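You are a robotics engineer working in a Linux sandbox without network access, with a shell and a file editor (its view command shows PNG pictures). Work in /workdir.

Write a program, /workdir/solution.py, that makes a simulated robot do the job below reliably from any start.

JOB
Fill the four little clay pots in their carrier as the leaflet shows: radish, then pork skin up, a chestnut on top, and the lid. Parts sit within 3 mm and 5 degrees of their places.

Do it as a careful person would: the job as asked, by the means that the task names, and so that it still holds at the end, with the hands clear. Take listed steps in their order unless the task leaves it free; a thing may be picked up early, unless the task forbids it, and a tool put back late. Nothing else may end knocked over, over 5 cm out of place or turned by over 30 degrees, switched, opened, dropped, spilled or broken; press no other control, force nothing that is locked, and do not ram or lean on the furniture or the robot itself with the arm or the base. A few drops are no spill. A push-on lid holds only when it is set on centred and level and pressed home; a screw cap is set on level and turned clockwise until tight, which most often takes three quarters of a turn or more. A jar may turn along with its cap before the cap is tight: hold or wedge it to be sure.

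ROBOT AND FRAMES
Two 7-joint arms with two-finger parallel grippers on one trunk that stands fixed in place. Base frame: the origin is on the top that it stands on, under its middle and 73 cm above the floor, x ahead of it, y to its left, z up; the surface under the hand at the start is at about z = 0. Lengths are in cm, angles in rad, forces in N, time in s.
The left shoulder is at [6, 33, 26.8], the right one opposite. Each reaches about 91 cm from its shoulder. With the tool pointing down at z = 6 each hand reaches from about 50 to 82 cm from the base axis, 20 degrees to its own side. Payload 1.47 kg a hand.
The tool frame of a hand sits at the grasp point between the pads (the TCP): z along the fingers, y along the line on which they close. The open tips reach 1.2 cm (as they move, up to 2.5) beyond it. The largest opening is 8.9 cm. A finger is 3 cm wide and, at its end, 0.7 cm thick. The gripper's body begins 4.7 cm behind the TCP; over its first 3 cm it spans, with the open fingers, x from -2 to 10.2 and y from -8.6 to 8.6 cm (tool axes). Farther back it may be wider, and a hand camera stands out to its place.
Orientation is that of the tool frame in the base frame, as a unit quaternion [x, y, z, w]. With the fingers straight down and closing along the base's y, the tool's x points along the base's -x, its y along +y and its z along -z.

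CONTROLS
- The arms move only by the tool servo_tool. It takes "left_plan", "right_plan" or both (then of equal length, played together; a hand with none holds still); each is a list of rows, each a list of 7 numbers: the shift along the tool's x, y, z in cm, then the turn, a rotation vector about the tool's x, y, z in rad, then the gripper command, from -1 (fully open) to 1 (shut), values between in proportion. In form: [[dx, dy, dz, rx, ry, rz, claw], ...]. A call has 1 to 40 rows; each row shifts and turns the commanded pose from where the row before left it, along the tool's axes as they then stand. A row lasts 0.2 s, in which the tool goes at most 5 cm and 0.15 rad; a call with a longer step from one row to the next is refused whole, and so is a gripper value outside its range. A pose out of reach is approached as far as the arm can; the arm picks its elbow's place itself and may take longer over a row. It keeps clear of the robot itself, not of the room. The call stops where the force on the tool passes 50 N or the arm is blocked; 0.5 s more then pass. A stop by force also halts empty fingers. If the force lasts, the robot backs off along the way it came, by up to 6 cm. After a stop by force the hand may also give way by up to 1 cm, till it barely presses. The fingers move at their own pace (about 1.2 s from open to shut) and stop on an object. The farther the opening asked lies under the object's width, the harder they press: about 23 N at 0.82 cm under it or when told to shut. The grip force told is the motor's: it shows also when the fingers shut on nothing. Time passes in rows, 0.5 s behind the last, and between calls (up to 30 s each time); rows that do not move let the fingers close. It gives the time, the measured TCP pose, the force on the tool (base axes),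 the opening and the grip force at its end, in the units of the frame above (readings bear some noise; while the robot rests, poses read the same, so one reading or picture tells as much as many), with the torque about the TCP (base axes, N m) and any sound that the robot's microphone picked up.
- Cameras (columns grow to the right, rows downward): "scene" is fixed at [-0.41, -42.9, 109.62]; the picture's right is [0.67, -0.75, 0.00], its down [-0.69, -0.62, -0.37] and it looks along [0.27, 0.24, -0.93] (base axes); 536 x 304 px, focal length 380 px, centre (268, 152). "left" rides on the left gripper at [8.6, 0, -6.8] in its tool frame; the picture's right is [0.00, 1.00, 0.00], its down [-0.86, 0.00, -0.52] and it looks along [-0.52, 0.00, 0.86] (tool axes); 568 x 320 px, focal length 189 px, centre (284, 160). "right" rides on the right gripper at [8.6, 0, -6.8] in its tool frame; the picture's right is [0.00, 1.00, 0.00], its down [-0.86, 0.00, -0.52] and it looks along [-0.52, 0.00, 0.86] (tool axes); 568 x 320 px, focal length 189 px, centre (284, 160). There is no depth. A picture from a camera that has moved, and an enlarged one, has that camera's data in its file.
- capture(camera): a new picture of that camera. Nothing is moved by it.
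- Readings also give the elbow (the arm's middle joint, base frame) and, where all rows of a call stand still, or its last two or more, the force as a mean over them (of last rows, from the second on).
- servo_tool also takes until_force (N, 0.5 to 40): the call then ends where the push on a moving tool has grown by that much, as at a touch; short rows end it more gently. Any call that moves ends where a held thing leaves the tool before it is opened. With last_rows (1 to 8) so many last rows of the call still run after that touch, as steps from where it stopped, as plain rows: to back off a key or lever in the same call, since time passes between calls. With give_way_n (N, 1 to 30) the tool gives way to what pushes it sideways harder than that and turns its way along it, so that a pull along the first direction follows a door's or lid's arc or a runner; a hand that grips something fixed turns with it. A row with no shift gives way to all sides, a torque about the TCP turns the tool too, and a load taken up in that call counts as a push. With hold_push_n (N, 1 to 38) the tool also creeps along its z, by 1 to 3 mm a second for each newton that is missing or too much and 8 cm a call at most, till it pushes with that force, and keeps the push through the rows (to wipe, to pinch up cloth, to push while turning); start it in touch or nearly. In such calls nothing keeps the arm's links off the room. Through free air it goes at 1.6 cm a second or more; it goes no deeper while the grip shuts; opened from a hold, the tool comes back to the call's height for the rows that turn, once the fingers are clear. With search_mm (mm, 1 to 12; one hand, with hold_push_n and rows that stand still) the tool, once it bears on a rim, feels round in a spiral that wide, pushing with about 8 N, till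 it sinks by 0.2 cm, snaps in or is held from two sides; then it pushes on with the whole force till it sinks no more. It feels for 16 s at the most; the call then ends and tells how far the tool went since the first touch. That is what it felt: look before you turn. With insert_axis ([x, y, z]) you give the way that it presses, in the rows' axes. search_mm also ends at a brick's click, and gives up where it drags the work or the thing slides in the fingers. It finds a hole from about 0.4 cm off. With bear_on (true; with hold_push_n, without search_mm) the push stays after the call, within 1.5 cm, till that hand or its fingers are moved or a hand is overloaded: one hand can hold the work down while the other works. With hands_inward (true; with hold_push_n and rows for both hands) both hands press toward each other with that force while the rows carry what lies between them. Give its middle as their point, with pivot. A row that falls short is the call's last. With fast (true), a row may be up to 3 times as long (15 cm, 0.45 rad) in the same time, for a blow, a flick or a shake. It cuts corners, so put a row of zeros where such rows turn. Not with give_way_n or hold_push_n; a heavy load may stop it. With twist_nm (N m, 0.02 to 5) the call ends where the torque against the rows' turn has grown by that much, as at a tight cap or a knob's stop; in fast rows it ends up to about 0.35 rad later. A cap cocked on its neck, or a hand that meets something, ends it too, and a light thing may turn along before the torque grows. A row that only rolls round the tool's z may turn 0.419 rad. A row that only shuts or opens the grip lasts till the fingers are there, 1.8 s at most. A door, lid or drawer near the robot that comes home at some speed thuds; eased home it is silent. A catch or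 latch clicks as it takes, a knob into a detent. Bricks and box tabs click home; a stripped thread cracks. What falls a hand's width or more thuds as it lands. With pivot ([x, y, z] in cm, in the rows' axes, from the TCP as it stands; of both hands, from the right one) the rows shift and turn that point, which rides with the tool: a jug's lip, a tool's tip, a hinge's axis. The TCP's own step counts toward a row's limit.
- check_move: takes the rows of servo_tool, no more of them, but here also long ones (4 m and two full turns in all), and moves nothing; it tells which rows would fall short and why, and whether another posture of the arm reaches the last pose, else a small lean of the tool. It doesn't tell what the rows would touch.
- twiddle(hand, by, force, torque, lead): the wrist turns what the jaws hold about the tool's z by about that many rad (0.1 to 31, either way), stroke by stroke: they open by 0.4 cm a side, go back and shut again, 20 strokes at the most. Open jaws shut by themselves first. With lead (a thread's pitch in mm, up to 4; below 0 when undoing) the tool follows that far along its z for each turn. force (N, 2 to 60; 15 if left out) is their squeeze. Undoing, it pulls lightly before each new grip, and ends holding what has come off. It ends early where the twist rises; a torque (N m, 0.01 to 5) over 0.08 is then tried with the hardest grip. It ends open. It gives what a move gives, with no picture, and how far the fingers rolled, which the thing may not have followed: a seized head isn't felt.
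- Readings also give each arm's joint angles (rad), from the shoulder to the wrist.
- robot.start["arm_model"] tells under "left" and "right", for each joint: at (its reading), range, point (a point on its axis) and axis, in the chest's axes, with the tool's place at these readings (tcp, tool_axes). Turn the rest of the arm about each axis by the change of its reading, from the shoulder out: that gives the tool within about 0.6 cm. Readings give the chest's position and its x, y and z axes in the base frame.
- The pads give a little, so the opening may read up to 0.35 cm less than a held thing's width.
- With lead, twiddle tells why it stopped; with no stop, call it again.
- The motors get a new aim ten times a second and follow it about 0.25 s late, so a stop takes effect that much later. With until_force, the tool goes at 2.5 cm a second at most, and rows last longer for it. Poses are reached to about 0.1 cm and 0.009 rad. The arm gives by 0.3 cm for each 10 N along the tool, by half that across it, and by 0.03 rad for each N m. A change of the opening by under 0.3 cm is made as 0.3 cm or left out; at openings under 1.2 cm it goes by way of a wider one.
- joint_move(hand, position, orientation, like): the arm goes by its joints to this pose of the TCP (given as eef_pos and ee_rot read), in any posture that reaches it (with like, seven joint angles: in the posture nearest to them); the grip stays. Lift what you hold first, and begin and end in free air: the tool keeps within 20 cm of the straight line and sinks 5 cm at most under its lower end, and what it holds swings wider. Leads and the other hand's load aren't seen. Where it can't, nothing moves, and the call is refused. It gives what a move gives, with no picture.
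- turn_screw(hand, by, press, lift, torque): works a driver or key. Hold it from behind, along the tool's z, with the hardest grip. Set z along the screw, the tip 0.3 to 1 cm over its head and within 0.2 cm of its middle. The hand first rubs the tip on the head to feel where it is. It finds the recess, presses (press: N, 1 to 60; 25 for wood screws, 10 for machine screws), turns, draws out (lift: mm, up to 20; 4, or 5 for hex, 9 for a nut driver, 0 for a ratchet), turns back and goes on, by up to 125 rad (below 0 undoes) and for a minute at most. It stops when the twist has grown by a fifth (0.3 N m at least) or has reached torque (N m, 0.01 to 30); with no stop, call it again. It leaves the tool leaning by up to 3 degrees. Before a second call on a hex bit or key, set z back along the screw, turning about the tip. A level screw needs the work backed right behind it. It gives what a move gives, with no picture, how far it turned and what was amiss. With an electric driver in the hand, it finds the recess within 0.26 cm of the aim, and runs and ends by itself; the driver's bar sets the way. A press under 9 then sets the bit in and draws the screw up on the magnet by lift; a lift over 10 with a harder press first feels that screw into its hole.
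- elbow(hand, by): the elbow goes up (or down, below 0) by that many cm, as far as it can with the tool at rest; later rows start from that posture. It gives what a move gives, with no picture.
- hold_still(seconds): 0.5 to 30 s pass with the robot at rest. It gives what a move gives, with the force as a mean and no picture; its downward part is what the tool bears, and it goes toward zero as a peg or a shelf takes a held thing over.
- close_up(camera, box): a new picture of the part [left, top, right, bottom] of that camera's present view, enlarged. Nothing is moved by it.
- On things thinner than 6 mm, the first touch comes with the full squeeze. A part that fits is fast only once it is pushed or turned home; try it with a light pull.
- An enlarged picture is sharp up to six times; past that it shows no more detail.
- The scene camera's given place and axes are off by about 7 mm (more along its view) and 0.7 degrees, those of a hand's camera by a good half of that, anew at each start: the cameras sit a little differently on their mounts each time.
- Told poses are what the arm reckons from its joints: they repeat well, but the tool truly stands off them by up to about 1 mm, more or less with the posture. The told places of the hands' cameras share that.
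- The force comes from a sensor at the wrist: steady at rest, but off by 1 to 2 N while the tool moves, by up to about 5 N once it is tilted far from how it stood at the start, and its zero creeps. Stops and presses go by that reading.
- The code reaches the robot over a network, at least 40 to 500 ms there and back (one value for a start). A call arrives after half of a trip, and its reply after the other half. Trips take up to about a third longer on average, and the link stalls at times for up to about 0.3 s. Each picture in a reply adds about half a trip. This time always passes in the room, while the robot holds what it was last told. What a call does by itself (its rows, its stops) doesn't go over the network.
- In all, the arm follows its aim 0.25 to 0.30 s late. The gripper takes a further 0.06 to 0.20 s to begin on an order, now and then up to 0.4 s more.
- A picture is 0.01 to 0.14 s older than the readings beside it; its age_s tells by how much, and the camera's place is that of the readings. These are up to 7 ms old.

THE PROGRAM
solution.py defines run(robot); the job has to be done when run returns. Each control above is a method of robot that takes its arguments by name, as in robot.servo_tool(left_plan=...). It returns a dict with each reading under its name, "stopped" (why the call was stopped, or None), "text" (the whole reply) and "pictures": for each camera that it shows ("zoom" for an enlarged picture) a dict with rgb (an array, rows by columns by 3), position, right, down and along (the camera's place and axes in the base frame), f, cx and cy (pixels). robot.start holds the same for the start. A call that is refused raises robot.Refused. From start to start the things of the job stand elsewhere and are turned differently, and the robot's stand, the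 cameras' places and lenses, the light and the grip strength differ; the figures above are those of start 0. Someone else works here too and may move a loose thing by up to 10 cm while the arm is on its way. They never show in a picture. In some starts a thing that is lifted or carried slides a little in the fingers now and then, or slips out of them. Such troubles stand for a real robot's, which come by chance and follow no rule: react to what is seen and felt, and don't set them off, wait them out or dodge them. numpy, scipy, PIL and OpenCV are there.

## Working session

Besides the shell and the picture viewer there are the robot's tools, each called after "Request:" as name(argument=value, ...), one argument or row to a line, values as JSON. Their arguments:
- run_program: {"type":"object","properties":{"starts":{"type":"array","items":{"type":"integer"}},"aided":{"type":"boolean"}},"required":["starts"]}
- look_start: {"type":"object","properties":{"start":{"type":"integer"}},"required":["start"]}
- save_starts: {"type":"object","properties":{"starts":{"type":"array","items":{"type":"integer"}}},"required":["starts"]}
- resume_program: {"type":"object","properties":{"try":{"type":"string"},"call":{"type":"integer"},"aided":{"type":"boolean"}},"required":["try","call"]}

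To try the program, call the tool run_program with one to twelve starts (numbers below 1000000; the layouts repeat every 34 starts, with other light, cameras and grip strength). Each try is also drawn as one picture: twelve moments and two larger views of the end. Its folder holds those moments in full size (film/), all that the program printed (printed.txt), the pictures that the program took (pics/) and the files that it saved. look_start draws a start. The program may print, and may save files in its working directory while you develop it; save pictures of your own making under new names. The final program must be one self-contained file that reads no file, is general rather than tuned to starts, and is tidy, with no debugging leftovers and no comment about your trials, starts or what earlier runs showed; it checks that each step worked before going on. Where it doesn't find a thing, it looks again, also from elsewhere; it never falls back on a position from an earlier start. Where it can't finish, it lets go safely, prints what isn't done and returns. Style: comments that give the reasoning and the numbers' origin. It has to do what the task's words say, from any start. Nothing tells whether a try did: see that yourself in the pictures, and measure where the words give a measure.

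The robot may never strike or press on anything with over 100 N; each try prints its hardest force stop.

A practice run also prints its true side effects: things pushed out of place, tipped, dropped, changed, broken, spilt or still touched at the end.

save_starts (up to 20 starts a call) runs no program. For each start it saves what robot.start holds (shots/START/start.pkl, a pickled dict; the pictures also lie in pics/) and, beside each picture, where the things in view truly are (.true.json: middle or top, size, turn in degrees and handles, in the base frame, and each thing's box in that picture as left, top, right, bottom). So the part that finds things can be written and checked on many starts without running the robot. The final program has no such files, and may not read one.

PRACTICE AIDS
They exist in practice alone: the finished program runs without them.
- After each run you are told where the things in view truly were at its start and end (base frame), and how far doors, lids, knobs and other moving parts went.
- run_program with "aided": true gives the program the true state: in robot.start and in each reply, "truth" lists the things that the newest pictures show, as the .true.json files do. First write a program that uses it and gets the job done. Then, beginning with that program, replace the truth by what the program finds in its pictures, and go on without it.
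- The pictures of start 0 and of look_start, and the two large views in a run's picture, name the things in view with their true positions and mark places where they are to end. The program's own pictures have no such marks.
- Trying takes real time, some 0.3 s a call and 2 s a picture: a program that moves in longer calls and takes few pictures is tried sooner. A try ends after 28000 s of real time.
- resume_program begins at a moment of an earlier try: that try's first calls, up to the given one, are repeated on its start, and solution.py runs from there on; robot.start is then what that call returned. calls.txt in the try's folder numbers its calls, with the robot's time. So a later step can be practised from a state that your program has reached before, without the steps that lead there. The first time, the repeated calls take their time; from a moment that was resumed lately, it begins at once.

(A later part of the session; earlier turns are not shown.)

```bash
cd /workdir/dev; cat src/a_shapes.py src/c_motion.py
```

```text
"""Fill four clay pots in their carrier as the leaflet shows.

The order is the leaflet's: the pots into the recesses with their ears in line,
then radish, pork (skin up, square to the carrier), chestnuts and lids.

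Only the hand cameras are used.  A wide picture says roughly where things are;
the known shape of a thing is then fitted to its outline in enlarged pictures:
before it is picked up, while it is held, and after it has been set down.
Lengths are in cm, angles in rad, poses are 4 x 4 matrices in the base frame.
"""
import itertools
from collections import Counter
from contextlib import suppress
from dataclasses import dataclass
from functools import lru_cache

import cv2
import numpy as np
from scipy.ndimage import gaussian_filter1d
from scipy.optimize import least_squares
from scipy.spatial import ConvexHull
from scipy.spatial.transform import Rotation

PI = np.pi


class Setback(Exception):
    """A step did not work out; the scene is looked at afresh and the step tried again."""


class OutOfReach(Setback):
    """This arm has no way to do the step; the other one may."""


class Mistaken(Setback):
    """What seemed to be a part is not, or does not lie as it seemed to."""


# ---------------------------------------------------------------- geometry

def turn(vector):
    return Rotation.from_rotvec(vector).as_matrix()


def turn_vector(R):
    return Rotation.from_matrix(R).as_rotvec()


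def about_z(angle):
    c, s = np.cos(angle), np.sin(angle)
    return np.array([[c, -s, 0], [s, c, 0], [0, 0, 1]])


def pose(place=(0, 0, 0), R=np.eye(3)):
    T = np.eye(4)
    T[:3, :3], T[:3, 3] = R, place
    return T


def apply(T, points):
    return np.asarray(points) @ T[:3, :3].T + T[:3, 3]


def inverse(T):
    return pose(-T[:3, :3].T @ T[:3, 3], T[:3, :3].T)


def raised(T, height):
    return pose((0, 0, height)) @ T


def wrap(angle, period=2 * PI):
    return (angle + period / 2) % period - period / 2


def yaw_of(T):
    """The turn about the vertical that is left when the tilt is taken out."""
    return np.arctan2(T[1, 0] - T[0, 1], T[0, 0] + T[1, 1])


def tilt_of(T):
    return np.arccos(np.clip(T[2, 2], -1, 1))


def norm(vectors):
    return np.linalg.norm(vectors, axis=-1)


def apart(A, B):
    """Level distance between two poses."""
    return norm(A[:2, 3] - B[:2, 3])


def cheapest_first(entries):
    return [item for _, item in sorted(entries, key=lambda entry: entry[0])]


def grid(*axes):
    return np.stack(np.meshgrid(*axes, indexing="ij"), -1).reshape(-1, len(axes)).astype(float)


def ring(radius, z, count=48):
    a = np.arange(count) * 2 * PI / count
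    return np.stack([radius * np.cos(a), radius * np.sin(a), np.full(count, float(z))], 1)


def lathe(*profile):
    return np.vstack([ring(radius, z) for radius, z in profile])


def square(half, corner, z):
    """A level square with rounded corners."""
    arc = ring(corner, z, 24)[:7] + [half - corner, half - corner, 0]
    return np.vstack([arc @ about_z(k * PI / 2).T for k in range(4)])


# ---------------------------------------------------------------- the things

@dataclass(eq=False)
class Grip:
    """A way to hold a thing."""
    touch: float            # height above its foot at which the pads take it
    depth: float            # how far beyond the TCP that point lies on the pads
    width: float            # the jaws' reading when it is held
    opening: float          # the openings asked: to go round it, to hold it, to let it go
    squeeze: float
    release: float
    yaws: tuple = tuple(range(0, 360, 15))      # of the hand against the thing, in degrees

    def hold(self, yaw, pitch, aside=0.0, deeper=0.0):
        """The hand's pose in the thing's own frame."""
        return pose((0, 0, self.touch), pointing(np.radians(yaw), pitch)) \
            @ pose((aside, 0, deeper - self.depth))


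@dataclass(eq=False)
class Kind:
    """A shape, with its origin under its middle, and the ways to hold it.

    Sizes were measured in enlarged pictures and by the width of the jaws.
    """
    name: str
    colour: str
    solids: list            # convex bodies, the main one first
    marks: list = ()        # edges that show inside the outline
    period: float = 0       # it looks the same after this turn; 0 for a round thing
    seat: float = 0         # height of its foot when in place
    sure: float = 0.7       # its outline scores 0.07 or more above this; look-alikes stay below
    grips: list = ()        # the first one puts it in place; others serve when it has toppled

    def __post_init__(self):
        self.points = np.vstack(self.solids)
        self.height = self.points[:, 2].max()
        self.radius = norm(self.solids[0][:, :2]).max()
        self.middle = np.array([0, 0, self.solids[0][:, 2].max() / 2])


# The recesses lie 10.4 apart, 3.7 in radius and 1 deep, in a board 21.2 square and 2 thick.
RECESSES = grid((5.2, -5.2), (5.2, -5.2), (0,))
CARRIER = Kind("carrier", "bamboo", [square(10.6, 1.2, 2.0)],
               [ring(3.7, 2.0) + place for place in RECESSES], period=PI / 2)

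# The ears span 9.4, more than the jaws open: the pads stay 45 degrees or more away from them.
EAR = np.vstack([grid((3.7, 4.5), (-0.9, 0.9), (4.85, 5.05)),
                 grid((3.7, 4.7), (-0.7, 0.7), (4.85, 5.05)),
                 grid((3.7, 4.5), (-0.7, 0.7), (4.7, 5.2))])
POT = Kind("pot", "clay",
           [lathe((3.0, 0), (3.37, 0.8), (3.8, 2.2), (3.98, 6.09), (3.89, 6.2)),
            EAR, EAR * (-1, 1, 1)],
           [ring(3.52, 6.15)], period=PI, seat=1.0,
           grips=[Grip(5.6, 0, 7.87, 8.9, 0, 8.9, (0, 180, 20, 200, -20, 160, 40, 220, -40, 140)),
                  Grip(2.8, 0.9, 7.7, 8.9, 0, 8.9)])

# Food is held 0.2 under its width, which the motor tells as 4 to 7 N.
RADISH = Kind("radish", "white", [lathe((1.95, 0), (2.1, 0.15), (2.1, 1.35), (1.95, 1.5))],
              seat=1.6, sure=0.67, grips=[Grip(1.15, 2.0, 4.19, 5.4, 4.0, 4.6)])

PORK = Kind("pork", "skin",
            [np.vstack([square(1.28, 0.25, 0), square(1.66, 0.52, 0.5),
                        square(1.66, 0.59, 2.35), square(1.33, 0.4, 2.59)])],
            period=PI / 2, seat=3.1, sure=0.63,
            grips=[Grip(1.5, 1.9, 3.3, 4.4, 3.12, 3.8, (0, 90, 180, 270))])

# The hull of a chestnut lying on its flat side with its tip along x, in tenths of a mm.
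# Its width has a minimum at each grip listed, so the jaws do not turn it as they close.
CHESTNUT = Kind("chestnut", "gold", [np.array([
    [23, 57, 0], [-68, 50, 3], [30, -59, 6], [-47, -80, 8], [-18, 139, 22], [14, 131, 22],
    [-70, 124, 28], [91, -57, 30], [-122, -60, 30], [-153, 8, 34], [-125, 89, 35], [103, 62, 42],
    [133, -15, 54], [-82, -117, 56], [-12, -133, 58], [127, -41, 61], [135, 26, 64],
    [22, 139, 65], [-159, 30, 74], [-130, -97, 87], [117, 54, 92], [-48, -141, 94],
    [-152, -40, 101], [-91, -126, 104], [110, -72, 108], [44, 128, 110], [92, -88, 119],
    [23, -131, 120], [119, -35, 123], [-114, 101, 125], [-135, 54, 134], [-4, 135, 135],
    [-43, -132, 146], [-98, 104, 147], [-38, 121, 161], [93, -3, 167], [-81, -98, 168],
    [-118, 0, 173], [66, -50, 173], [59, 43, 178], [-51, -90, 180], [-97, 14, 192],
    [-58, 65, 194], [-34, -20, 204]]) / 100],
    period=2 * PI, seat=5.7, sure=0.72,
    grips=[Grip(0.9, 1.9, 2.7, 3.6, 2.7, 3.3, (-45, 135, 18.5, 198.5, -81, 99))])

# The lid's plug, 0.6 tall, has about 1 mm of play in the pot's bore.  It is held by its knob,
# or across its rim when the knob is underneath.
LID = Kind("lid", "clay",
           [lathe((3.4, 0), (4.0, 0.62), (4.02, 0.9), (3.0, 1.45), (1.0, 2.0)),
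            lathe((0.6, 2.5), (0.95, 2.9), (0.95, 3.45), (0.7, 3.7))],
           seat=6.6, sure=0.63,
           grips=[Grip(3.2, 1.6, 1.88, 3.6, 0, 3.2), Grip(0.8, 0.9, 7.95, 8.9, 0, 8.9)])

STEPS = [POT, RADISH, PORK, CHESTNUT, LID]
FOOD = [RADISH, PORK, CHESTNUT]
TRAY, RIM = 0.48, 1.0       # the heights of the food trays' floors and rims


@dataclass(eq=False)
class Thing:
    kind: Kind
    T: np.ndarray
    score: float = 0        # how well it matched the pictures, 0 to 1
    extent: int = 0         # how many points of its outline were in sight

    @property
    def middle(self):
        return apply(self.T, self.kind.middle)

    def turn_to(self, T):
        """The least turn about the vertical after which it looks as it would at that pose."""
        period = self.kind.period
        return wrap(yaw_of(T) - yaw_of(self.T), period) if period else 0.0


def hand_bodies(width):
    """The hand as convex bodies in the tool frame: pads, their backs, links, housing, camera."""
    tip = np.interp(width, (0, 3, 4.2, 5.8, 8, 8.9), (2.45, 2.5, 2.39, 2.2, 1.58, 1.25))
    y = width / 2
    finger = [grid((-1.55, 1.55), (y, y + 0.7), (tip - 4.1, tip)),
              grid((-0.9, 0.9), (y, y + 1.35), (tip - 4.1, tip - 0.85)),
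              np.vstack([grid((-1.55, 1.55), (y, y + 1.6), (tip - 4.0,)),
                         grid((-1.55, 1.55), (2.5, min(y + 5, 8.6)), (tip - 7.4, -8))])]
    return finger + [body * (1, -1, 1) for body in finger] + [
        grid((-2.2, 3.9), (-5.3, 5.3), (-15, -4.7)),
        grid((3.9, 11.3), (-2.2, 2.2), (-11, -6.3)),
        grid((-5.9, -2.2), (-3, 3), (-13, -8)),
        grid((-5, 5), (-5, 5), (-32, -15))]


# ---------------------------------------------------------------- moving

DOWN = np.diag([-1.0, 1.0, -1.0])
GAP = 1.6           # to keep above things: on the move, the hand sags by up to half of this
WALL = 14.0         # the window sill begins this far behind the leaflet's foot


def pointing(heading, pitch=0.0):
    """Tool axes: fingers down, the camera looking along `heading`, the fingers leaning that way."""
    return about_z(heading) @ DOWN @ turn((0, -pitch, 0))


def heading_of(T):
    return yaw_of(T[:3, :3] @ DOWN)


def upright_lean(held):
    """The hand's pitch at which a thing with this pose in the tool frame is most nearly upright."""
    return np.arctan2(-held[0, 2], -held[2, 2])


def skin(body, spacing):
    """Points spread over the faces of a convex body."""
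    found = []
    for corners in body[ConvexHull(body).simplices]:
        n = int(norm(corners - np.roll(corners, 1, 0)).max() / spacing) + 1
        shares = grid(range(n + 1), range(n + 1)) / n
        shares = shares[shares.sum(1) < 1.001]
        found.append(corners[0] + shares @ (corners[1:] - corners[0]))
    points = np.vstack(found)
    return points[np.unique(np.round(points / spacing * 1.5), axis=0, return_index=True)[1]]


@lru_cache(maxsize=None)
def hand_skin(width):
    bodies = hand_bodies(width)
    return np.vstack(bodies + [skin(b, 0.8 if b[:, 2].max() > 0 else 2.0) for b in bodies])


@lru_cache(maxsize=None)
def kind_skin(kind):
    return np.vstack([kind.points] + [skin(solid, 1.0) for solid in kind.solids])


@lru_cache(maxsize=None)
def kind_faces(kind):
    return [ConvexHull(solid).equations for solid in kind.solids]


def goes_round(kind, grip, hold):
    """Whether the hand, coming along its fingers, gets to this hold touching only with its pads."""
    clouds = [hand_skin(grip.opening) - (0, 0, back) for back in (0, 1, 2, 3)]
    points = apply(hold, np.vstack(clouds + [hand_skin(round(grip.width + 0.8, 1))]))
    points = points[norm(points - kind.middle) < 7]
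    return not any(((points @ faces[:, :3].T + faces[:, 3]).max(1) < 0.2).any()
                   for faces in kind_faces(kind))


class Terrain:
    """A height map of all that the hand must stay above."""
    CELL, CORNER, SHAPE = 0.2, np.array([-30.0, -110.0]), (600, 1100)
    TALL = 200

    def __init__(self, things, leaflet, bases):
        self.heights, self.grown = np.zeros(self.SHAPE, np.float32), {}
        self.mouths = [t.T[:2, 3] for t in things if t.kind is POT]
        x = self.CORNER[0] + self.CELL * np.arange(self.SHAPE[0])[:, None]
        y = self.CORNER[1] + self.CELL * np.arange(self.SHAPE[1])[None]
        solids = [apply(t.T, solid) for t in things for solid in t.kind.solids]
        for solid in sorted(solids, key=lambda s: s[:, 2].max()):
            cells = np.round((solid[:, :2] - self.CORNER) / self.CELL).astype(np.int32)
            cv2.fillConvexPoly(self.heights, cv2.convexHull(cells[:, ::-1].copy()),
                               float(solid[:, 2].max()))
        behind, beside = x - leaflet[0], abs(y - leaflet[1]) - LEAFLET_HALF
        slope = np.clip((behind + 0.4) / LEAFLET_RUN, 0, LEAFLET_TOP + 1) * (beside < 1.5)
        self.heights = np.maximum(self.heights, slope + self.TALL * (behind > WALL)).astype("f4")
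        for base in bases:      # the arms' feet are 6.3 in radius
            self.heights[np.hypot(x - base[0], y - base[1]) < 6.8] = self.TALL

    def under(self, points, margin):
        """The greatest height within `margin` of each point."""
        if margin not in self.grown:
            size = 2 * round(margin / self.CELL) + 1
            disc = cv2.getStructuringElement(cv2.MORPH_ELLIPSE, (size, size))
            self.grown[margin] = cv2.dilate(self.heights, disc)
        cells = np.round((points[..., :2] - self.CORNER) / self.CELL).astype(int)
        cells = np.clip(cells, 0, np.array(self.SHAPE) - 1)
        return self.grown[margin][cells[..., 0], cells[..., 1]]

    def overlap(self, poses, cloud, margin, floor=0.0):
        """How far each pose has to rise for the cloud to be clear (below 0: its room to sink)."""
        points = cloud @ np.swapaxes(poses[..., :3, :3], -1, -2) + poses[..., None, :3, 3]
        return (np.maximum(self.under(points, margin), floor) - points[..., 2]).max(-1)


class Arm:
    """One arm: where it can go, and smooth moves that end where they should."""

    def __init__(self, robot, side):
        self.robot, self.side = robot, side
        model = robot.start["arm_model"][side]
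        self.shoulder = np.array(model["point"][0]) + robot.start["chest position"]
        self.sense = -np.sign(model["axis"][0][2])      # of the last joint against the heading
        self.opening = 8.9
        self.load = None            # what it holds, in the tool frame
        self.grip = None            # and how
        self.lost = None            # what has just slipped out, where it was at that moment
        self.mount = np.zeros(6)    # its camera's error in place and turn
        self.wood = None            # the top's colour as its camera shows it
        self.saw_carrier = None     # where it found the carrier while it measured `mount`
        self.read(robot.start)
        picture = robot.start["pictures"][side]
        self.eye = inverse(self.T) @ View(picture, self.mount, 0).told
        self.lens = picture["f"], np.array([picture["cx"], picture["cy"]])

    def read(self, reply, aim=None):
        def reading(name):
            return reply[f"{self.side}_{name}"]

        self.T = pose(reading("eef_pos"), Rotation.from_quat(reading("ee_rot")).as_matrix())
        self.width, self.pinch = reading("width"), reading("finger_force")
        self.joints, self.elbow = np.array(reading("joint angles")), np.array(reading("elbow"))
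< truncated lines 366-418 >
...tart to goal, bent toward `via`, the wrist turning within its range."""
        ends = np.array([start, goal])
        wrists = self.wrist(ends)
        bearings = self.bearing(ends[:, :3, 3])
        aside = wrap(np.arctan2(wrists[:, 1], wrists[:, 0]) - bearings)
        offsets = (twist, self.twist(goal)) + aside
        a, b = ends[:, :3, 3]
        via = np.r_[via, (a[2] + b[2]) / 2]
        lean, last = (about_z(-heading_of(T)) @ T[:3, :3] for T in ends)
        tipping = turn_vector(lean.T @ last)
        count = int(max((norm(via - a) + norm(b - via)) / 0.8,
                        np.hypot(np.ptp(offsets), norm(tipping)) / 0.08)) + 4
        t = np.linspace(0, 1, count)[:, None]
        places = (1 - t) ** 2 * a + 2 * t * (1 - t) * via + t ** 2 * b
        headings = self.bearing(places) + offsets[0] + (offsets[1] - offsets[0]) * t[:, 0]
        poses = np.tile(np.eye(4), (count, 1, 1))
        poses[:, :3, :3] = turn(headings[:, None] * (0, 0, 1)) @ lean @ turn(t * tipping)
        poses[:, :3, 3] = places
        return poses

    def crossing(self, start, twist, goal, terrain):
        """The best path from above the start to above the goal, or None.

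        A load travels just above what lies in its way, and round tall things where it can,
        so that it has not far to fall.  The empty hand keeps well clear of everything."""
        cloud, middle = self.cloud(), (start[:2, 3] + goal[:2, 3]) / 2
        spread = np.linspace(-36, 36, 9) if apart(start, goal) > 3 else [0]
        vias = sorted(middle + grid(spread, spread), key=lambda via: norm(via - middle))
        for margin, gap in ((0.8, GAP) if self.load else (1.4, GAP + 0.6), (0.2, GAP)):
            best, least = None, np.inf
            for via in vias:
                path = self.curve(start, twist, goal, via)
                along = np.r_[0, np.cumsum(norm(np.diff(path[:, :2, 3], axis=0)))]
                if along[-1] > least or not self.in_range(path):
                    continue
                z = path[:, 2, 3].copy()
                need = z + terrain.overlap(path, cloud, margin, RIM) + gap
                # A hand that is within the margin of something tall has only to get away from it.
                leaving = np.cumprod(need > Terrain.TALL / 2).astype(bool) & (along < 4)
                need[leaving] = z[leaving]
                if self.load:
                    z[1:-1] = z.min()
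                    need = np.maximum(need, z)
                # No dips between obstacles.  The arm cuts corners by up to a row's length,
                # so each climb ends 3 cm early, and none is steeper than 45 degrees.
                need = np.minimum(np.maximum.accumulate(need),
                                  np.maximum.accumulate(need[::-1])[::-1])
                need = (need - np.maximum(abs(along - along[:, None]) - 3, 0)).max(1)
                path[:, 2, 3] = np.maximum(z, need)
                toll = 1 + 3 * (self.cramp(path) + np.maximum(self.span(path) - 63, 0)) \
                    + (path[:, 2, 3] - z) * (0.4 if self.load else 0.05)
                if self.load:
                    toll += self.hazard(path, terrain)
                cost = np.sum(toll[1:] * np.diff(along))
                if cost < least and path[:, 2, 3].max() < 50 and self.in_range(path):
                    best, least = path, cost
            if best is not None:
                return best
        return None

    def route(self, stops, terrain):
        """Legs (up, across, ..., down) that pass over these poses and end at the last, or None."""
        start, twist, legs = self.aim, self.present_twist(), [[self.aim]]
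        for goal in stops:
            path = self.crossing(start, twist, goal, terrain)
            if path is None:
                return None
            legs += [np.array([legs[-1][-1], path[0]]), path]
            start, twist = goal, self.twist(goal)
        return legs[1:] + [np.array([legs[-1][-1], stops[-1]])]

    def stops(self, goal, detour):
        """Between the mast and the arms' feet there is no room to turn.  Detour 1 leaves and
        enters there straight from ahead; detour 2 also passes well in front of the shoulder."""
        def in_the_open(T, twist):
            out = pose(np.maximum(T[:3, 3], (27, -np.inf, 0)), T[:3, :3])
            twist += wrap(self.twist(out) - twist)
            out[:3, :3] = about_z(np.clip(twist, 0.5, 2 * PI - 0.5) - twist) @ out[:3, :3]
            return [out] * bool(T[0, 3] < 25)

        if detour == 0:
            return [goal]
        height = max(self.aim[2, 3], goal[2, 3])
        hub = pose((self.shoulder[0] + 32, self.shoulder[1], height),
                   pointing((self.present_twist() + self.twist(goal)) / 2))
        return in_the_open(self.aim, self.present_twist()) + [hub] * (detour == 2) \
            + in_the_open(goal, self.twist(goal)) + [goal]

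    def hazard(self, path, terrain):
        """A load is kept from over other pots, and from other people's things at both sides."""
        places = (path @ self.load.T)[:, :2, 3]
        ends = places[[0, -1]]
        toll = np.maximum(abs(places[:, 1] - ends[:, 1].mean()) - np.ptp(ends[:, 1]) / 2 - 6, 0)
        for mouth in terrain.mouths:
            if norm(ends - mouth).min() > 3:
                toll += 4 * (norm(places - mouth) < 5.5)
        return toll

    def rows(self, poses):
        claw = float(np.clip(1 - self.opening / 4.45, -1, 1))
        steps = [inverse(a) @ b for a, b in zip([self.aim] + list(poses), poses)]
        return [[*map(float, s[:3, 3]), *map(float, turn_vector(s[:3, :3])), claw] for s in steps]

    def allows(self, legs, then):
        """Whether the arm itself says that it can follow these legs, and go on to some poses."""
        # A call takes 40 rows: up to 4 crossings of 8, 5 steps up or down, and 3 more poses.
        poses = [leg[i] for leg in legs
                 for i in np.unique(np.linspace(0, len(leg) - 1, 9).astype(int))[1:]]
        try:
            reply = self.robot.check_move(**{f"{self.side}_plan": self.rows(poses + then)})
        except self.robot.Refused:
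            return False
        return "every row is in reach" in reply["text"]

    def play(self, poses, **stops):
        """One call.  Gives the reason if it was stopped; a load that has gone is a setback."""
        reply = self.robot.servo_tool(**{f"{self.side}_plan": self.rows(poses)}, **stops)
        self.read(reply, None if reply["stopped"] else poses[-1])
        if self.load and not self.holds():
            print("slip at", np.round(apply(self.T, self.load.middle), 1), self.width, self.pinch, reply["stopped"])  # DBG
            self.lost, self.load = self.carried(), None
            raise Setback(f"the {self.lost.kind.name} slipped out of the fingers")
        return reply["stopped"]

    def holds(self):
        # The motor also tells a force when the fingers are shut on nothing.
        return self.pinch > 1.5 and self.width > 0.6 * self.grip.width

    def carried(self):
        return Thing(self.load.kind, self.T @ self.load.T, self.load.score)

    def follow(self, legs):
        """Goes along the legs, easing in and out of each: 5 cm and 0.15 rad a row at most."""
        speed, call = 3.0 if self.load else 4.7, []
        for leg in legs:
            steps = [inverse(a) @ b for a, b in zip(leg, leg[1:])]
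            turns = np.array([turn_vector(step[:3, :3]) for step in steps])
            shifts = np.array([step[:3, 3] for step in steps])
            effort = np.r_[0, np.cumsum(np.maximum(norm(shifts) / speed, norm(turns) / 0.14))]
            if effort[-1] < 0.004:
                continue
            parts = int(effort[-1] / 24) + 1
            count = int(1.5 * effort[-1] / parts) + 2
            for part in range(parts):
                t = np.arange(1, count + 1) / count
                at = np.interp((part + t * t * (3 - 2 * t)) / parts * effort[-1],
                               effort, np.arange(len(leg)))
                k = np.minimum(at.astype(int), len(steps) - 1)
                piece = [leg[i] @ pose(s * shifts[i], turn(s * turns[i]))
                         for i, s in zip(k, at - k)]
                if len(call) + count >= 40:
                    self.run(call)
                    call = []
                call += piece + piece[-1:]      # one row at rest: the arm follows a row late
        if call:
            self.run(call)

    def run(self, poses):
        stopped = self.play(poses)
        if stopped or norm(self.T[:3, 3] - poses[-1][:3, 3]) > 0.6:
            raise Setback(f"the {self.side} arm did not get there ({stopped})")

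    def straight(self, goal):
        self.follow([np.array([self.aim, goal])])

    def back_off(self, goal):
        """Goes straight toward the goal, as far as the arm can."""
        try:
            self.straight(goal)
        except Setback as setback:
            print("Held up:", setback)

    def swung(self):
        """Turns of the wrist and poses near the foot swing the elbow aside, and there it stays."""
        forward = about_z(self.bearing(self.wrist(self.T) + self.shoulder))
        return abs((self.elbow - self.shoulder) @ forward[:, 1]) > 11 and self.span(self.T) > 15

    def flipped(self):
        """A strong lean can leave the wrist bent the other way, where it has far less range."""
        return abs(self.joints[4]) > 1.6 or self.joints[5] < 0

    def work_free(self, terrain):
        """An arm that is folded up against itself cannot even rise: it takes a step aside.
        False if there is no need of that, or no such step."""
        if self.allows([], [raised(self.aim, 5)]):
            return False
        for step in np.vstack([ring(8, 4, 8), ring(8, 0.5, 8)]):
            line = np.array([pose(share * step) @ self.aim for share in (0.3, 0.6, 1)])
            if terrain.overlap(line, self.cloud(), 0.6).max() < 0 \
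                    and self.allows([], [line[-1], raised(line[-1], 5)]):
                self.straight(line[-1])
                return True
        return False

    def attempt(self, ways, terrain, first_try=True):
        """A way is a list of poses.  Goes to the beginning of the first way that the arm
        can follow to its end, and gives that way, or None."""
        for detour in range(3):
            for way in ways[:6 if detour else 16]:
                stops = self.stops(way[0], detour)
                legs = len(stops) > bool(detour) and self.route(stops, terrain)
                if legs and self.allows(legs, way[1:]):
                    print("detour", detour) if detour else 0  # DBG
                    self.follow(legs)
                    return way
        if ways and first_try and self.work_free(terrain):
            print("FREED")  # DBG
            return self.attempt(ways, terrain, False)
        return None

    def stand_aside(self, bearing, terrain):
        """Goes out to the arm's own side, 45 from the shoulder, where the upper arm stands
        upright, and there brings the joints back to their plain posture."""
        bearing *= np.sign(self.shoulder[1])
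        place = self.shoulder * (1, 1, 0) + about_z(bearing) @ (45, 0, 34)
        twists = np.clip(self.present_twist(), 1, 2 * PI - 1), PI
        if not self.attempt([[pose(place, pointing(bearing + t))] for t in twists], terrain):
            return False
        plain = np.array([-self.sense * bearing, 0, 0, 1.8, 0, 1.4,
                          self.sense * (self.twist(self.T) - PI)])
        print("aside", self.side, "%.1f" % bearing, np.round(self.joints, 1))  # DBG
        for share in (1, 0.5, 1):       # a long way round may have to be made in two goes
            if abs(plain - self.joints)[:3].max() < 0.3 and not self.flipped():
                break
            like = self.joints + share * (plain - self.joints)
            with suppress(self.robot.Refused):
                self.read(self.robot.joint_move(
                    hand=self.side, position=self.T[:3, 3].tolist(), like=like.tolist(),
                    orientation=Rotation.from_matrix(self.T[:3, :3]).as_quat().tolist()))
        print("   now", np.round(self.joints, 1))  # DBG
        return True

    def travel(self, ways, terrain):
        """`attempt`, with an empty hand also after putting the arm's posture right."""
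        if self.load or not ways:
            return self.attempt(ways, terrain)
        if self.swung():
            self.read(self.robot.elbow(hand=self.side, by=40), self.aim)
        if self.swung() or self.flipped():
            self.stand_aside(0.9, terrain)
        way = self.attempt(ways, terrain)
        if way is None and abs(self.joints[2]) > 0.8 and self.stand_aside(0.9, terrain):
            way = self.attempt(ways, terrain)
        return way

    def feel(self, goal, step, force):
        """Goes straight to the goal in short rows; true if it touched something on the way."""
        start = self.aim
        shift, twist = goal[:3, 3] - start[:3, 3], turn_vector(start[:3, :3].T @ goal[:3, :3])
        count = min(int(max(norm(shift) / step, norm(twist) / 0.05)) + 1, 40)
        poses = [pose(start[:3, 3] + t * shift, start[:3, :3] @ turn(t * twist))
                 for t in np.arange(1, count + 1) / count]
        touched = bool(self.play(poses, until_force=force))
        if not touched and norm(self.T[:3, 3] - goal[:3, 3]) > 0.6:
            raise Setback(f"the {self.side} arm fell short")
        return touched

    def jaws(self, opening):
        self.opening = opening
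        self.play([self.aim])

    def grasp(self, grip):
        """Shuts the jaws by the least steps that they make, till they hold."""
        self.grip = grip
        for step in range(3):
            self.jaws(max(grip.squeeze - 0.3 * step, 0))
            if self.pinch > 2.8:
                break
        return self.holds() and abs(self.width - grip.width) < 0.35

    def snap(self, point=None, radius=None):
        """A picture: the whole view, or enlarged so as to show `radius` round a point."""
        if point is None:
            picture = self.robot.capture(camera=self.side)["pictures"][self.side]
        else:
            focal, centre = self.lens
            around = apply(inverse(self.T @ self.eye), point) + ring(radius, 0, 4)
            pixels = centre + focal * around[:, :2] / np.maximum(around[:, 2:], 1)
            half = np.clip((np.ptp(pixels, axis=0) / 2 / centre).max(), 1 / 6, 1) * centre
            middle = np.clip((pixels.max(0) + pixels.min(0)) / 2, half, 2 * centre - half)
            box = [int(round(v)) for v in (*(middle - half), *(middle + half))]
            picture = self.robot.close_up(camera=self.side, box=box)["pictures"]["zoom"]
        if self.wood is None:
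            self.wood = wood_tones(View(picture, self.mount, 0))
        hand = [apply(self.T, body) for body in hand_bodies(self.width)[:6]]
        return View(picture, self.mount, self.wood, hand)
```

```bash
cd /workdir/dev; sed -n 1,500p src/d_job.py
```

```text
# ---------------------------------------------------------------- the job

# Ways to look at a thing: (pitch of the hand, angle of the line of sight from the fingers' axis).
# The fingers hide what lies beyond 0.6, and the picture ends at -0.16.
FROM_ABOVE = [(-0.3, 0.33), (0, 0.25), (0.3, 0.25)]
ASLANT = [(0, 0.54), (0.3, 0.45), (-0.3, 0.58)]
HEADINGS = np.arange(24) * PI / 12

# Where an arm looks for parts: ahead of the carrier's middle, and out to the arm's own side.
LOOKOUTS = [(10, 20), (-7, 30), (8, 42), (-12, 10), (14, 0), (-10, -12), (8, -25)]

# Leaning farther than this, the hand's housing or its camera would come down on the top.
LEANS = -1.05, 0.6

# Both arms reach this place with ease.
BETWEEN_ARMS = np.array([32.0, 0, 0])

# The job allows 0.3 and 5 degrees; the pictures measure to about 0.08 and 1 degree.  Pork is left
# alone longer, as pushing it may move the radish too; a lid that is seated is central anyway.
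SHIFT_LIMITS = {POT: 0.2, RADISH: 0.17, PORK: 0.2, CHESTNUT: 0.17, LID: 0.27}
TURN_LIMIT, TILT_LIMIT = np.radians(3.0), np.radians(3.3)


class Job:
    def __init__(self, robot):
        self.robot = robot
        self.arms = {side: Arm(robot, side) for side in ("left", "right")}
        self.arm = self.arms["right"]
        self.carrier = None
        self.leaflet = None                     # the middle of its foot
        self.loose = []                         # the parts that are not in place
        self.stacks = [[] for _ in RECESSES]    # those that are, from the pot up
        self.unchecked = []                     # recesses whose top part has to be looked at
        self.measured = set()                   # (side, recess) where that arm knows the pot
        self.corrections = Counter()            # by (kind, recess, parts in its stack)
        self.duds = []                          # (loose part, the kind of setback that it gave)
        self.mishaps = []                       # parts as they were last seen before going astray
        self.leads = []                         # those of them that have yet to be followed up
        self.origin = None                      # the hand's pose when it took its load
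        self.doubt = False                      # whether the carrier may have been moved
        self.alarms = set()                     # (kind, recess) for which that was thought before
        self.kind = POT                         # what is being put in
        self.swap_arms = False                  # whether the less handy arm has to do it
        # A picture that shows nothing of use can leave a fit without data: that is a setback too.
        self.setbacks = Setback, robot.Refused, ValueError, cv2.error

    # ---- what is where

    def things(self):
        placed = list(itertools.chain(*self.stacks))
        return [self.carrier] * bool(self.carrier) + placed + self.loose

    def terrain(self, without=()):
        # Till the leaflet has been found, the hands only go back, away from it.
        leaflet = (90, 0) if self.leaflet is None else self.leaflet
        return Terrain([t for t in self.things() if t not in without], leaflet,
                       [arm.shoulder for arm in self.arms.values()] + [(0, 0)])

    def masks(self, views, thing):
        others = self.things() + ([self.arm.carried()] if self.arm.load else [])
        return [view.free_of(others, thing) for view in views]

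    def surface(self, places, views):
        """Height of what a thing would lie on at these places: top, tray, carrier or recess."""
        around = np.zeros(len(places))
        for view in views:
            pixels = view.project(places[:, None] * (1, 1, 0) + ring(2.7, TRAY, 8))
            around = np.maximum(around, sample(view.colours["tray"], pixels).mean(1))
        local = apply(inverse(self.carrier.T), places)[:, :2]
        sunk = norm(local[:, None] - RECESSES[:, :2]).min(1) < 2.0
        return np.where(abs(local).max(1) < 10.6, 2.0 - sunk, TRAY * (around > 0.35))

    def target(self, kind, recess):
        """Where a part belongs.  A pot has 0.27 of play in its recess: the lid has to follow
        it, and the food goes halfway, so that it is central to both."""
        T = self.carrier.T @ pose(RECESSES[recess])
        if kind is not POT:
            T[:2, 3] += (self.stacks[recess][0].T - T)[:2, 3] * (1 if kind is LID else 0.5)
        T[2, 3] = kind.seat
        return T

    def waiting(self, kind):
        """The recesses where this kind of part comes next."""
        return [i for i, stack in enumerate(self.stacks) if len(stack) == STEPS.index(kind)]

    def next_kind(self):
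        return next((kind for kind in STEPS if self.waiting(kind)), None)

    def recheck(self, recesses):
        self.unchecked += [i for i in recesses if self.stacks[i] and i not in self.unchecked]

    def lose(self, thing):
        self.mishaps.append(thing)
        self.leads.append(thing)

    def failures(self, thing, *reasons):
        """How often nothing came of a part as it lies now: in all, or for these reasons."""
        return sum(dud.kind is thing.kind and apart(dud.T, thing.T) < 1.5
                   for dud, reason in self.duds if reason in reasons or not reasons)

    def whim(self, thing):
        """A source of small random costs, so that after a failure another way comes first."""
        random, failures = np.random.default_rng(len(self.duds)), self.failures(thing)
        return lambda: failures * random.random()

    def astray(self, thing):
        """Whether a part lies where one of its kind may have fallen."""
        return any(m.kind is thing.kind and apart(m.T, thing.T) < 18 for m in self.mishaps)

    # ---- looking

    def camera_poses(self, point, ways, distance, headings=None):
        """Hand poses that see the point from this far, the handiest first."""
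        arm, terrain, cloud, found = self.arm, self.terrain(), hand_skin(8.9), []
        if headings is None:
            headings = np.r_[heading_of(arm.aim), HEADINGS]
        for (rank, (pitch, angle)), heading in itertools.product(enumerate(ways), headings):
            R = pointing(heading, pitch)
            sight = np.array([-np.sin(angle), 0, np.cos(angle)])
            for back in (0, 3, 6, 10):
                T = pose(point - R @ (arm.eye[:3, 3] + (distance + back) * sight), R)
                if arm.reaches(T) and not arm.cramp(T) \
                        and terrain.overlap(T, cloud, 1.4, RIM) < -GAP:
                    line = point - np.arange(5, distance)[:, None] * (R @ sight)
                    hidden = (terrain.under(line, 0.2) > line[:, 2]).any()
                    swing = abs(arm.twist(T) - arm.present_twist())
                    found.append((swing + 2 * rank + back / 3 + 3 * hidden, T))
                    break
        return cheapest_first(found)

    def view_from(self, poses, point=None, radius=None):
        """A list of one picture, from the first of these poses that works; else an empty one."""
        if self.arm.travel([[T] for T in poses], self.terrain()) is None:
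            return []
        if self.arm.opening < 8.9:
            self.arm.jaws(8.9)
        return [self.arm.snap(point, radius)]

    def look(self, thing, *ways_in_turn, spare=1.0, distance=13):
        """Enlarged pictures of a thing, one for each list of ways."""
        kind, views = thing.kind, []
        for ways in ways_in_turn:
            views += self.view_from(self.camera_poses(thing.middle, ways, distance + kind.radius),
                                    thing.middle, norm(kind.points - kind.middle).max() + spare)
        if not views:
            raise OutOfReach(f"found no way to look at the {kind.name}")
        return views

    def wide_view(self, point, distance=38):
        ways = [(-0.3, 0.4), (0, 0.4), (0.3, 0.4)]
        return self.view_from(self.camera_poses(np.r_[point[:2], 0], ways, distance))

    def fit_carrier(self, views):
        masks = self.masks(views, self.carrier)
        return fit(self.carrier, views, masks, ON_A_SURFACE, (0.6, 0.4, 0.3))

    def carrier_stays(self, views):
        """In place, 0.55 to 0.9 of the outline of carrier and pots lies on edges in the
        pictures; a centimetre or more away, 0.2 to 0.4 of it does."""
        seen = [fit(thing, views, self.masks(views, thing), IN_PLACE, (0.3, 0.15))
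                for thing in [self.carrier] + [stack[0] for stack in self.stacks if stack]]
        print("stays %.2f" % (sum(t.score * t.extent for t in seen) / max(sum(t.extent for t in seen), 1)))  # DBG
        return sum((thing.score - 0.47) * thing.extent for thing in seen) > 0

    def spot_carrier(self, views, centre, yaw):
        """Searches these pictures for the carrier, within 25 cm and 45 degrees of a guess."""
        probes = carrier_probes([bool(stack) for stack in self.stacks])
        far, near = np.arange(-25, 25, 0.7), np.arange(-1, 1.1, 0.25)
        wide = grid(centre[0] + far[abs(far) < 16], centre[1] + far, yaw + np.arange(-6, 7) * 0.12)
        (x, y, yaw), _ = best_placing(views, probes, wide)
        (x, y, yaw), value = best_placing(views, probes, grid(x + near, y + near, yaw + near / 10))
        print("carrier", np.round([x, y, np.degrees(yaw), value], 2))  # DBG
        if value > 0.6:
            self.move_carrier(pose((x, y, 0), about_z(yaw)))
            self.move_carrier(self.fit_carrier(views).T)
        return value > 0.6

    def check_carrier(self):
        """Finds the carrier, wherever it may have been moved to, and measures it anew."""
        old, views = self.carrier.T, []
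        for aside in (0, 12, -12):
            views += self.wide_view(old[:2, 3] + (0, aside))
            if not views:
                continue
            if self.carrier_stays(views) or self.spot_carrier(views, old[:2, 3], yaw_of(old)):
                self.detect(views)
                seen = self.fit_carrier(self.look(self.carrier, FROM_ABOVE, ASLANT))
                print("carrier anew", show(seen), "moved %.2f" % apart(seen.T, old))  # DBG
                moved = apart(seen.T, old) > 0.1 or abs(wrap(yaw_of(seen.T) - yaw_of(old))) > 0.01
                self.move_carrier(seen.T if moved else old)
                self.measured.clear()
                self.recheck(range(4) if moved else ())
                self.doubt = seen.score < 0.4
                if not self.doubt:
                    return
        raise Setback("the carrier is not in sight")

    def move_carrier(self, T):
        """What stands in the carrier moves with it."""
        T = pose(T[:3, 3] * (1, 1, 0), about_z(yaw_of(T)))
        for thing in itertools.chain(*self.stacks):
            thing.T = T @ inverse(self.carrier.T) @ thing.T
        self.carrier = Thing(CARRIER, T)

    def spot_leaflet(self, views):
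        """From above the fingers hide its ends, so it is also looked at from the front."""
        x, y = self.carrier.T[:2, 3]
        for aside in (-8, 8):
            point = np.array([x + 20, y + aside, 0])
            poses = self.camera_poses(point, [(0.5, 0.25), (0.3, 0.3)], 42, (0.1, -0.2, 0.4))
            views = views + self.view_from(poses)
        near = grid(np.arange(x + 8, x + 40, 0.4), np.arange(y - 25, y + 25, 0.5), (0,))
        (x, y, _), value = best_placing(views, leaflet_probes(), near)
        print("leaflet", np.round([x, y, value], 2))  # DBG
        found = value > 1.55    # the true place scores 2 or more, its best rival 1.5
        if found:
            self.leaflet = (x, y)
        return found

    def detect(self, views, wanted=None):
        """Brings the list of loose parts up to date, as far as these pictures show them."""
        if not views:
            return
        x, y = self.leaflet
        places = grid(np.arange(-8, x + WALL, 0.5), np.arange(y - 65, y + 60, 0.5), (0,))
        places = places[(places[:, 0] < x - 1) | (abs(places[:, 1] - y) > LEAFLET_HALF + 1)]
        masks = [view.free.copy() for view in views]
        leaflet = on_leaflet((-LEAFLET_HALF, LEAFLET_HALF), (0, LEAFLET_TOP)) + (x, y, 0)
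        for view, free in zip(views, masks):
            view.paint(free, leaflet, 0.8)
            for thing in itertools.chain(*self.stacks):
                view.paint(free, apply(thing.T, thing.kind.points), 0.2)
        found = []
        for kind in STEPS:
            if all(len(stack) > STEPS.index(kind) for stack in self.stacks):
                continue
            hint = np.zeros(len(places), bool)
            for view, free in zip(views, masks):
                pixels = view.project(places + kind.middle + (0, 0, TRAY))
                hint |= view.sees(pixels, free) & (sample(view.colours[kind.colour], pixels) > 0.6)
            spots = places[hint]
            if len(spots) == 0:
                continue
            spots[:, 2] = self.surface(spots, views)
            attitudes = [about_z(yaw_of(self.carrier.T))]
            if kind is wanted and any(m.kind is kind for m in self.mishaps):    # on its side, too
                attitudes += [about_z(k * PI / 4) @ turn((PI / 2, 0, 0)) for k in range(4)]
            for rank, R in enumerate(attitudes):
                origins = spots - R @ kind.middle * (1, 1, 0) - (0, 0, (kind.points @ R[2]).min())
                values = match_views(kind, R, origins, views, masks)[0] - 0.1 * bool(rank)
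                while values.max() > 0.4:
                    k = values.argmax()
                    found.append(Thing(kind, pose(origins[k], R), values[k]))
                    values[norm(spots - spots[k]) < 1.5 * kind.radius] = 0
        kept, steps = [], (-0.7, 0, 0.7)
        for old in self.loose:
            clear = [np.minimum(a, b) for a, b in zip(masks, self.masks(views, old))]
            near = old.T[:3, 3] + grid(steps, steps, (0,))
            values, shown = match_views(old.kind, old.T[:3, :3], near, views, clear)
            if shown.min() < 0.8:
                kept.append(old)
            elif values.max() > 0.4:
                old.score = (old.score + values.max()) / 2
                kept.append(old)
            elif self.promise(old) > 1.05:
                self.mishaps.append(old)        # someone has moved it

        def rank(thing):
            """Big parts explain their pixels first: a bit of a lid looks much like pork."""
            return thing.score + 0.1 * thing.kind.radius + 0.15 * (thing in kept) \
                + 0.25 * (thing.kind is wanted)

        self.loose = []
        pots = [stack[0] for stack in self.stacks if stack]
        for thing in sorted(kept + found, key=rank, reverse=True):
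            if any(apart(thing.T, t.T) < 0.75 * (thing.kind.radius + t.kind.radius)
                   for t in self.loose + pots):
                continue
            value, _ = match_views(thing.kind, thing.T[:3, :3], thing.T[None, :3, 3], views, masks)
            if thing in kept or value[0] > 0.4:
                self.loose.append(thing)
                for view, free in zip(views, masks):
                    view.paint(free, apply(thing.T, thing.kind.points), 0.3)

    def lookouts(self):
        side = np.sign(self.arm.shoulder[1])
        return self.carrier.T[:2, 3] + np.array(LOOKOUTS) * (1, side)

    # ---- getting ready

    def park(self):
        """The arm swings out and back: only then is its shoulder's housing clear of the work."""
        terrain = self.terrain()
        if not any([self.arm.stand_aside(bearing, terrain) for bearing in (1.2, 2.2)]):
            raise Setback(f"could not park the {self.arm.side} arm")

    def take_arm(self, side):
        old, new = self.arm, self.arms[side]
        if new is not old:
            self.park()
            self.arm = new
            # Each arm reckons its place up to 1 mm off, so each goes by its own measurement.
            if old.saw_carrier is not None and new.saw_carrier is not None:
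                bias = new.saw_carrier - old.saw_carrier
                self.move_carrier(pose(bias * (norm(bias) < 0.3)) @ self.carrier.T)

    def find_station(self):
        """The hands go up and back, where nothing stands, and the left one looks ahead."""
        for arm in (self.arms["right"], self.arms["left"]):
            x, y, _ = arm.aim[:3, 3]
            arm.back_off(pose((min(x, 38), y, 33), arm.aim[:3, :3]))
        self.take_arm("left")
        views = []
        for y in (-5, -17, 10):
            self.arm.wood = None
            poses = self.camera_poses(np.array([30, y, 0]), [(-0.2, 0.4)], 42, (0.1, 0.5))
            views += self.view_from(poses)
            # Of the carrier's four equal turns, the leaflet's has the ears running left to right.
            if views and self.spot_carrier(views, (30, y), -PI / 2) and self.spot_leaflet(views):
                return self.detect(views)
        raise Setback("the carrier and the leaflet are not in sight")

    def calibrate(self):
        """Six looks at the empty carrier, from three sides and two heights, off its middle."""
        arm, views = self.arm, []
        if arm.wood is None:
            self.detect(self.wide_view(self.carrier.T[:2, 3] + (0, -10)))
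        centre = self.carrier.T[:3, 3] + (0, 0, 2)
        stations = [(1.3, 30, 0.5, 8), (3.1, 30, 0.35, -8), (4.9, 30, 0.5, 7),
                    (4.9, 22, 0.4, -5), (3.1, 22, 0.45, 5), (1.3, 22, 0.4, -5)]
        for twist, distance, angle, aside in stations[::1 if arm.present_twist() < PI else -1]:
            heading = arm.bearing(centre) + twist
            point = centre + about_z(heading) @ (0, aside, 0)
            headings = heading + np.array([0, 0.5, -0.5])
            poses = self.camera_poses(point, [(0, angle)], distance, headings)
            views += self.view_from(poses, centre, 10)
        if len(views) < 4:
            raise Setback("could not get round the carrier")
        mount, T, share = fit_mount(views, self.carrier)
        print("mount", arm.side, np.round(mount, 4), np.round(T[:2, 3], 2), np.degrees(yaw_of(T)), share)  # DBG
        if share < 0.85:
            self.doubt = True
            raise Setback("the pictures of the carrier do not agree")
        arm.mount, arm.saw_carrier = mount, T[:3, 3]
        self.move_carrier(T)
        self.detect([view for spot in self.lookouts()[:2] for view in self.wide_view(spot, 40)])

    # ---- taking a part

    def promise(self, thing):
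        """Other people's things can look like a part, but lie far out, and not on a tray."""
        likely = self.astray(thing) or (abs(thing.T[2, 3] - TRAY) < 0.25) == (thing.kind in FOOD)
        return thing.score - 0.004 * apart(thing.T, self.carrier.T) + 0.5 * likely \
            - 0.08 * self.failures(thing) - 0.32 * self.failures(thing, Mistaken)

    def choose(self, kind):
        """Of as many likely parts as are still needed, the nearest that has given least trouble."""
        found = sorted((t for t in self.loose if t.kind is kind), key=self.promise, reverse=True)
        found = [t for t in found[:len(self.waiting(kind))]
                 if self.promise(t) > min(0.8, self.promise(found[0]) - 0.01)]
        return min(found, default=None,
                   key=lambda t: (self.failures(t), apart(t.T, self.carrier.T)))

    def find_part(self, kind):
        """A loose part of this kind as it lies now; looks all round if none is likely."""
        guess, centre = self.choose(kind), self.carrier.T[:2, 3]
        views = self.wide_view(centre if guess is None else (centre + guess.T[:2, 3]) / 2, 34)
        if not (views and self.carrier_stays(views)):
            self.check_carrier()
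        self.detect(views)
        for spot in self.lookouts():
            guess = self.choose(kind)
            if guess and self.promise(guess) > 0.8:
                break
            self.detect(self.wide_view(spot, 30), kind)
        guess = self.choose(kind)
        if guess is None or self.promise(guess) < 0.8:
            for mishap in self.mishaps[::-1]:
                if mishap.kind is kind and self.failures(mishap) < 2:
                    self.duds.append((mishap, None))
                    self.leads.append(mishap)
                    raise Setback(f"a {kind.name} is still lost")
        if guess is None:
            raise OutOfReach(f"no {kind.name} is in sight")
        return guess

    def examine(self, guess):
        """The exact pose of a loose part, and the close pictures that show it."""
        kind = guess.kind
        if tilt_of(guess.T) > 0.12:
            self.lose(guess)
            raise Setback(f"the {kind.name} does not stand upright")
        # An unlikely one may lie among tall things of other people: the hand keeps well above it.
        unlikely = self.promise(guess) < 0.8
        views = self.look(guess, FROM_ABOVE, ASLANT, spare=2.2 if kind is CHESTNUT else 1,
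                          distance=25 if unlikely else 13)
        thing = locate(guess, views, self.masks(views, guess))
        print("examine", show(guess), show(thing))  # DBG
        self.loose.remove(guess)
        floor = self.surface(thing.T[None, :3, 3], views)[0]
        colour = match_views(kind, thing.T[:3, :3], thing.T[None, :3, 3], views)[0][0]
        print("   skin %.2f" % skin_side(thing, views) if kind is PORK else "  ", "match %.2f floor %.2f" % (colour, thing.T[2, 3] - floor))  # DBG
        # A flat look-alike fits only by sinking into the top.
        genuine = thing.score > kind.sure + 0.05 * unlikely and colour > 0.55 \
            and thing.T[2, 3] > -0.22
        if not genuine or kind is PORK and skin_side(thing, views) < 0:
            if self.promise(guess) > 1.05 \
                    or self.astray(guess) and not self.failures(guess, Mistaken):
                self.lose(guess)
            raise Mistaken(f"the {kind.name} does not lie as it seemed to")
        if abs(thing.T[2, 3] - floor) < 0.25:
            thing.T[2, 3] = floor
        self.loose.append(thing)
        return thing, views

    def room(self, T, width, terrain, floor=0.0):
        """The widest margin that the hand keeps all round at this pose; 0 if it does not fit."""
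        margins = (1.4, 0.6, 0.2) if self.arm.reaches(T) else ()
        return next((m for m in margins if terrain.overlap(T, hand_skin(width), m, floor) < 0), 0)

    def set_downs(self, held, target, terrain, twist):
        """(cost, hand pose) for each way to put a thing, held like this, on its target."""
        arm, kind, found = self.arm, held.kind, []
        if kind.period:
            turns = np.arange(0, 2 * PI - 0.1, kind.period)
        else:
            headings = np.r_[HEADINGS, arm.bearing(target[:3, 3]) + twist]
            turns = headings - heading_of(inverse(held.T)) - yaw_of(target)
        for angle in turns:
            T = target @ pose(R=about_z(angle)) @ inverse(held.T)
            room = self.room(T, kind.grips[0].release, terrain)
            if room:
                found.append((0.5 * abs(arm.twist(T) - twist) + 0.3 / room + arm.strain(T), T))
        return found

    def grasps(self, thing, views=(), recess=None):
        """Ways (above, round it) to take an upright thing, best first.
        With a recess, only such that it can then be put in its place there."""
        arm, kind, grip, found = self.arm, thing.kind, thing.kind.grips[0], []
        stacked = [t for stack in self.stacks for t in stack if apart(t.T, thing.T) < 1.5]
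        terrain = self.terrain([thing] + stacked)
        if recess is not None:
            target = self.target(kind, recess)
            at_target = self.terrain([thing] + self.stacks[recess])
        whim = self.whim(thing)
        # Leaning the fingers takes the wrist out from the arm's foot.  A pot's bore allows little.
        for pitch in (0, 0.12, -0.12) if kind in FOOD else (0, 0.3, -0.3, 0.55, -0.55):
            for yaw in grip.yaws:
                hold = grip.hold(yaw, pitch)
                T = thing.T @ hold
                room = self.room(T, grip.opening, terrain)
                if not room:
                    continue
                cost = 0.3 * abs(arm.twist(T) - arm.present_twist()) + 0.3 / room + arm.strain(T) \
                    + abs(pitch) * (14 if kind in FOOD else 6) + whim()
                if recess is not None:
                    held = Thing(kind, inverse(hold))
                    ways = self.set_downs(held, target, at_target, arm.twist(T))
                    if not ways:
                        continue
                    cost += min(cost for cost, _ in ways)
                if kind is POT:
                    cost += abs(wrap(np.radians(yaw), PI))
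                if kind is CHESTNUT:    # the tips go below the tray's rim: best along the tray
                    corners = apply(T, grid((-2, 2), (-3.3, 3.3), (2,)))
                    cost -= 3 * np.mean([sample(view.colours["tray"], view.project(corners))
                                         for view in views])
                rise = pose(thing.T[:3, 2] * (kind.height - grip.touch + grip.depth + 3.3))
                found.append((cost, [rise @ T, T]))
            if len(found) >= 4 and min(cost for cost, _ in found) < 2.5:
                break
        return cheapest_first(found)

    def seize(self, thing, grip, ways):
        """Shuts the fingers on a thing.  Gives it as it sits in the tool frame."""
        arm, kind = self.arm, thing.kind
        arm.opening = grip.opening
        way = arm.travel(ways, self.terrain())
        if way is None:
            raise OutOfReach(f"found no way to take the {kind.name}")
        hover, grasp = way
        if abs(arm.width - grip.opening) > 0.3:
            arm.jaws(grip.opening)
        if arm.feel(grasp, 0.5, 3):
            short, back = norm(arm.T[:3, 3] - grasp[:3, 3]), (hover - grasp)[:3, 3]
            print("touch at pick", np.round(arm.T[:3, 3] - grasp[:3, 3], 2))  # DBG
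            if short > 0.45:
                arm.back_off(hover)
                raise Setback(f"the fingers met something on their way to the {kind.name}")
            arm.straight(pose(back * (short + 0.12) / norm(back)) @ grasp)    # a rim: grip higher
        taken = arm.grasp(grip)
        print("gripped", kind.name, arm.width, arm.pinch, "at", np.round(arm.T[:3, 3], 2))  # DBG
        load = Thing(kind, inverse(arm.T) @ thing.T, thing.score)
        across = apply(load.T, kind.solids[0])[:, 1]
        load.T[1, 3] -= (across.min() + across.max()) / 2       # the jaws centre it
        if not (taken and self.sees_load(load)):
            arm.jaws(grip.opening)
            arm.back_off(hover)
```

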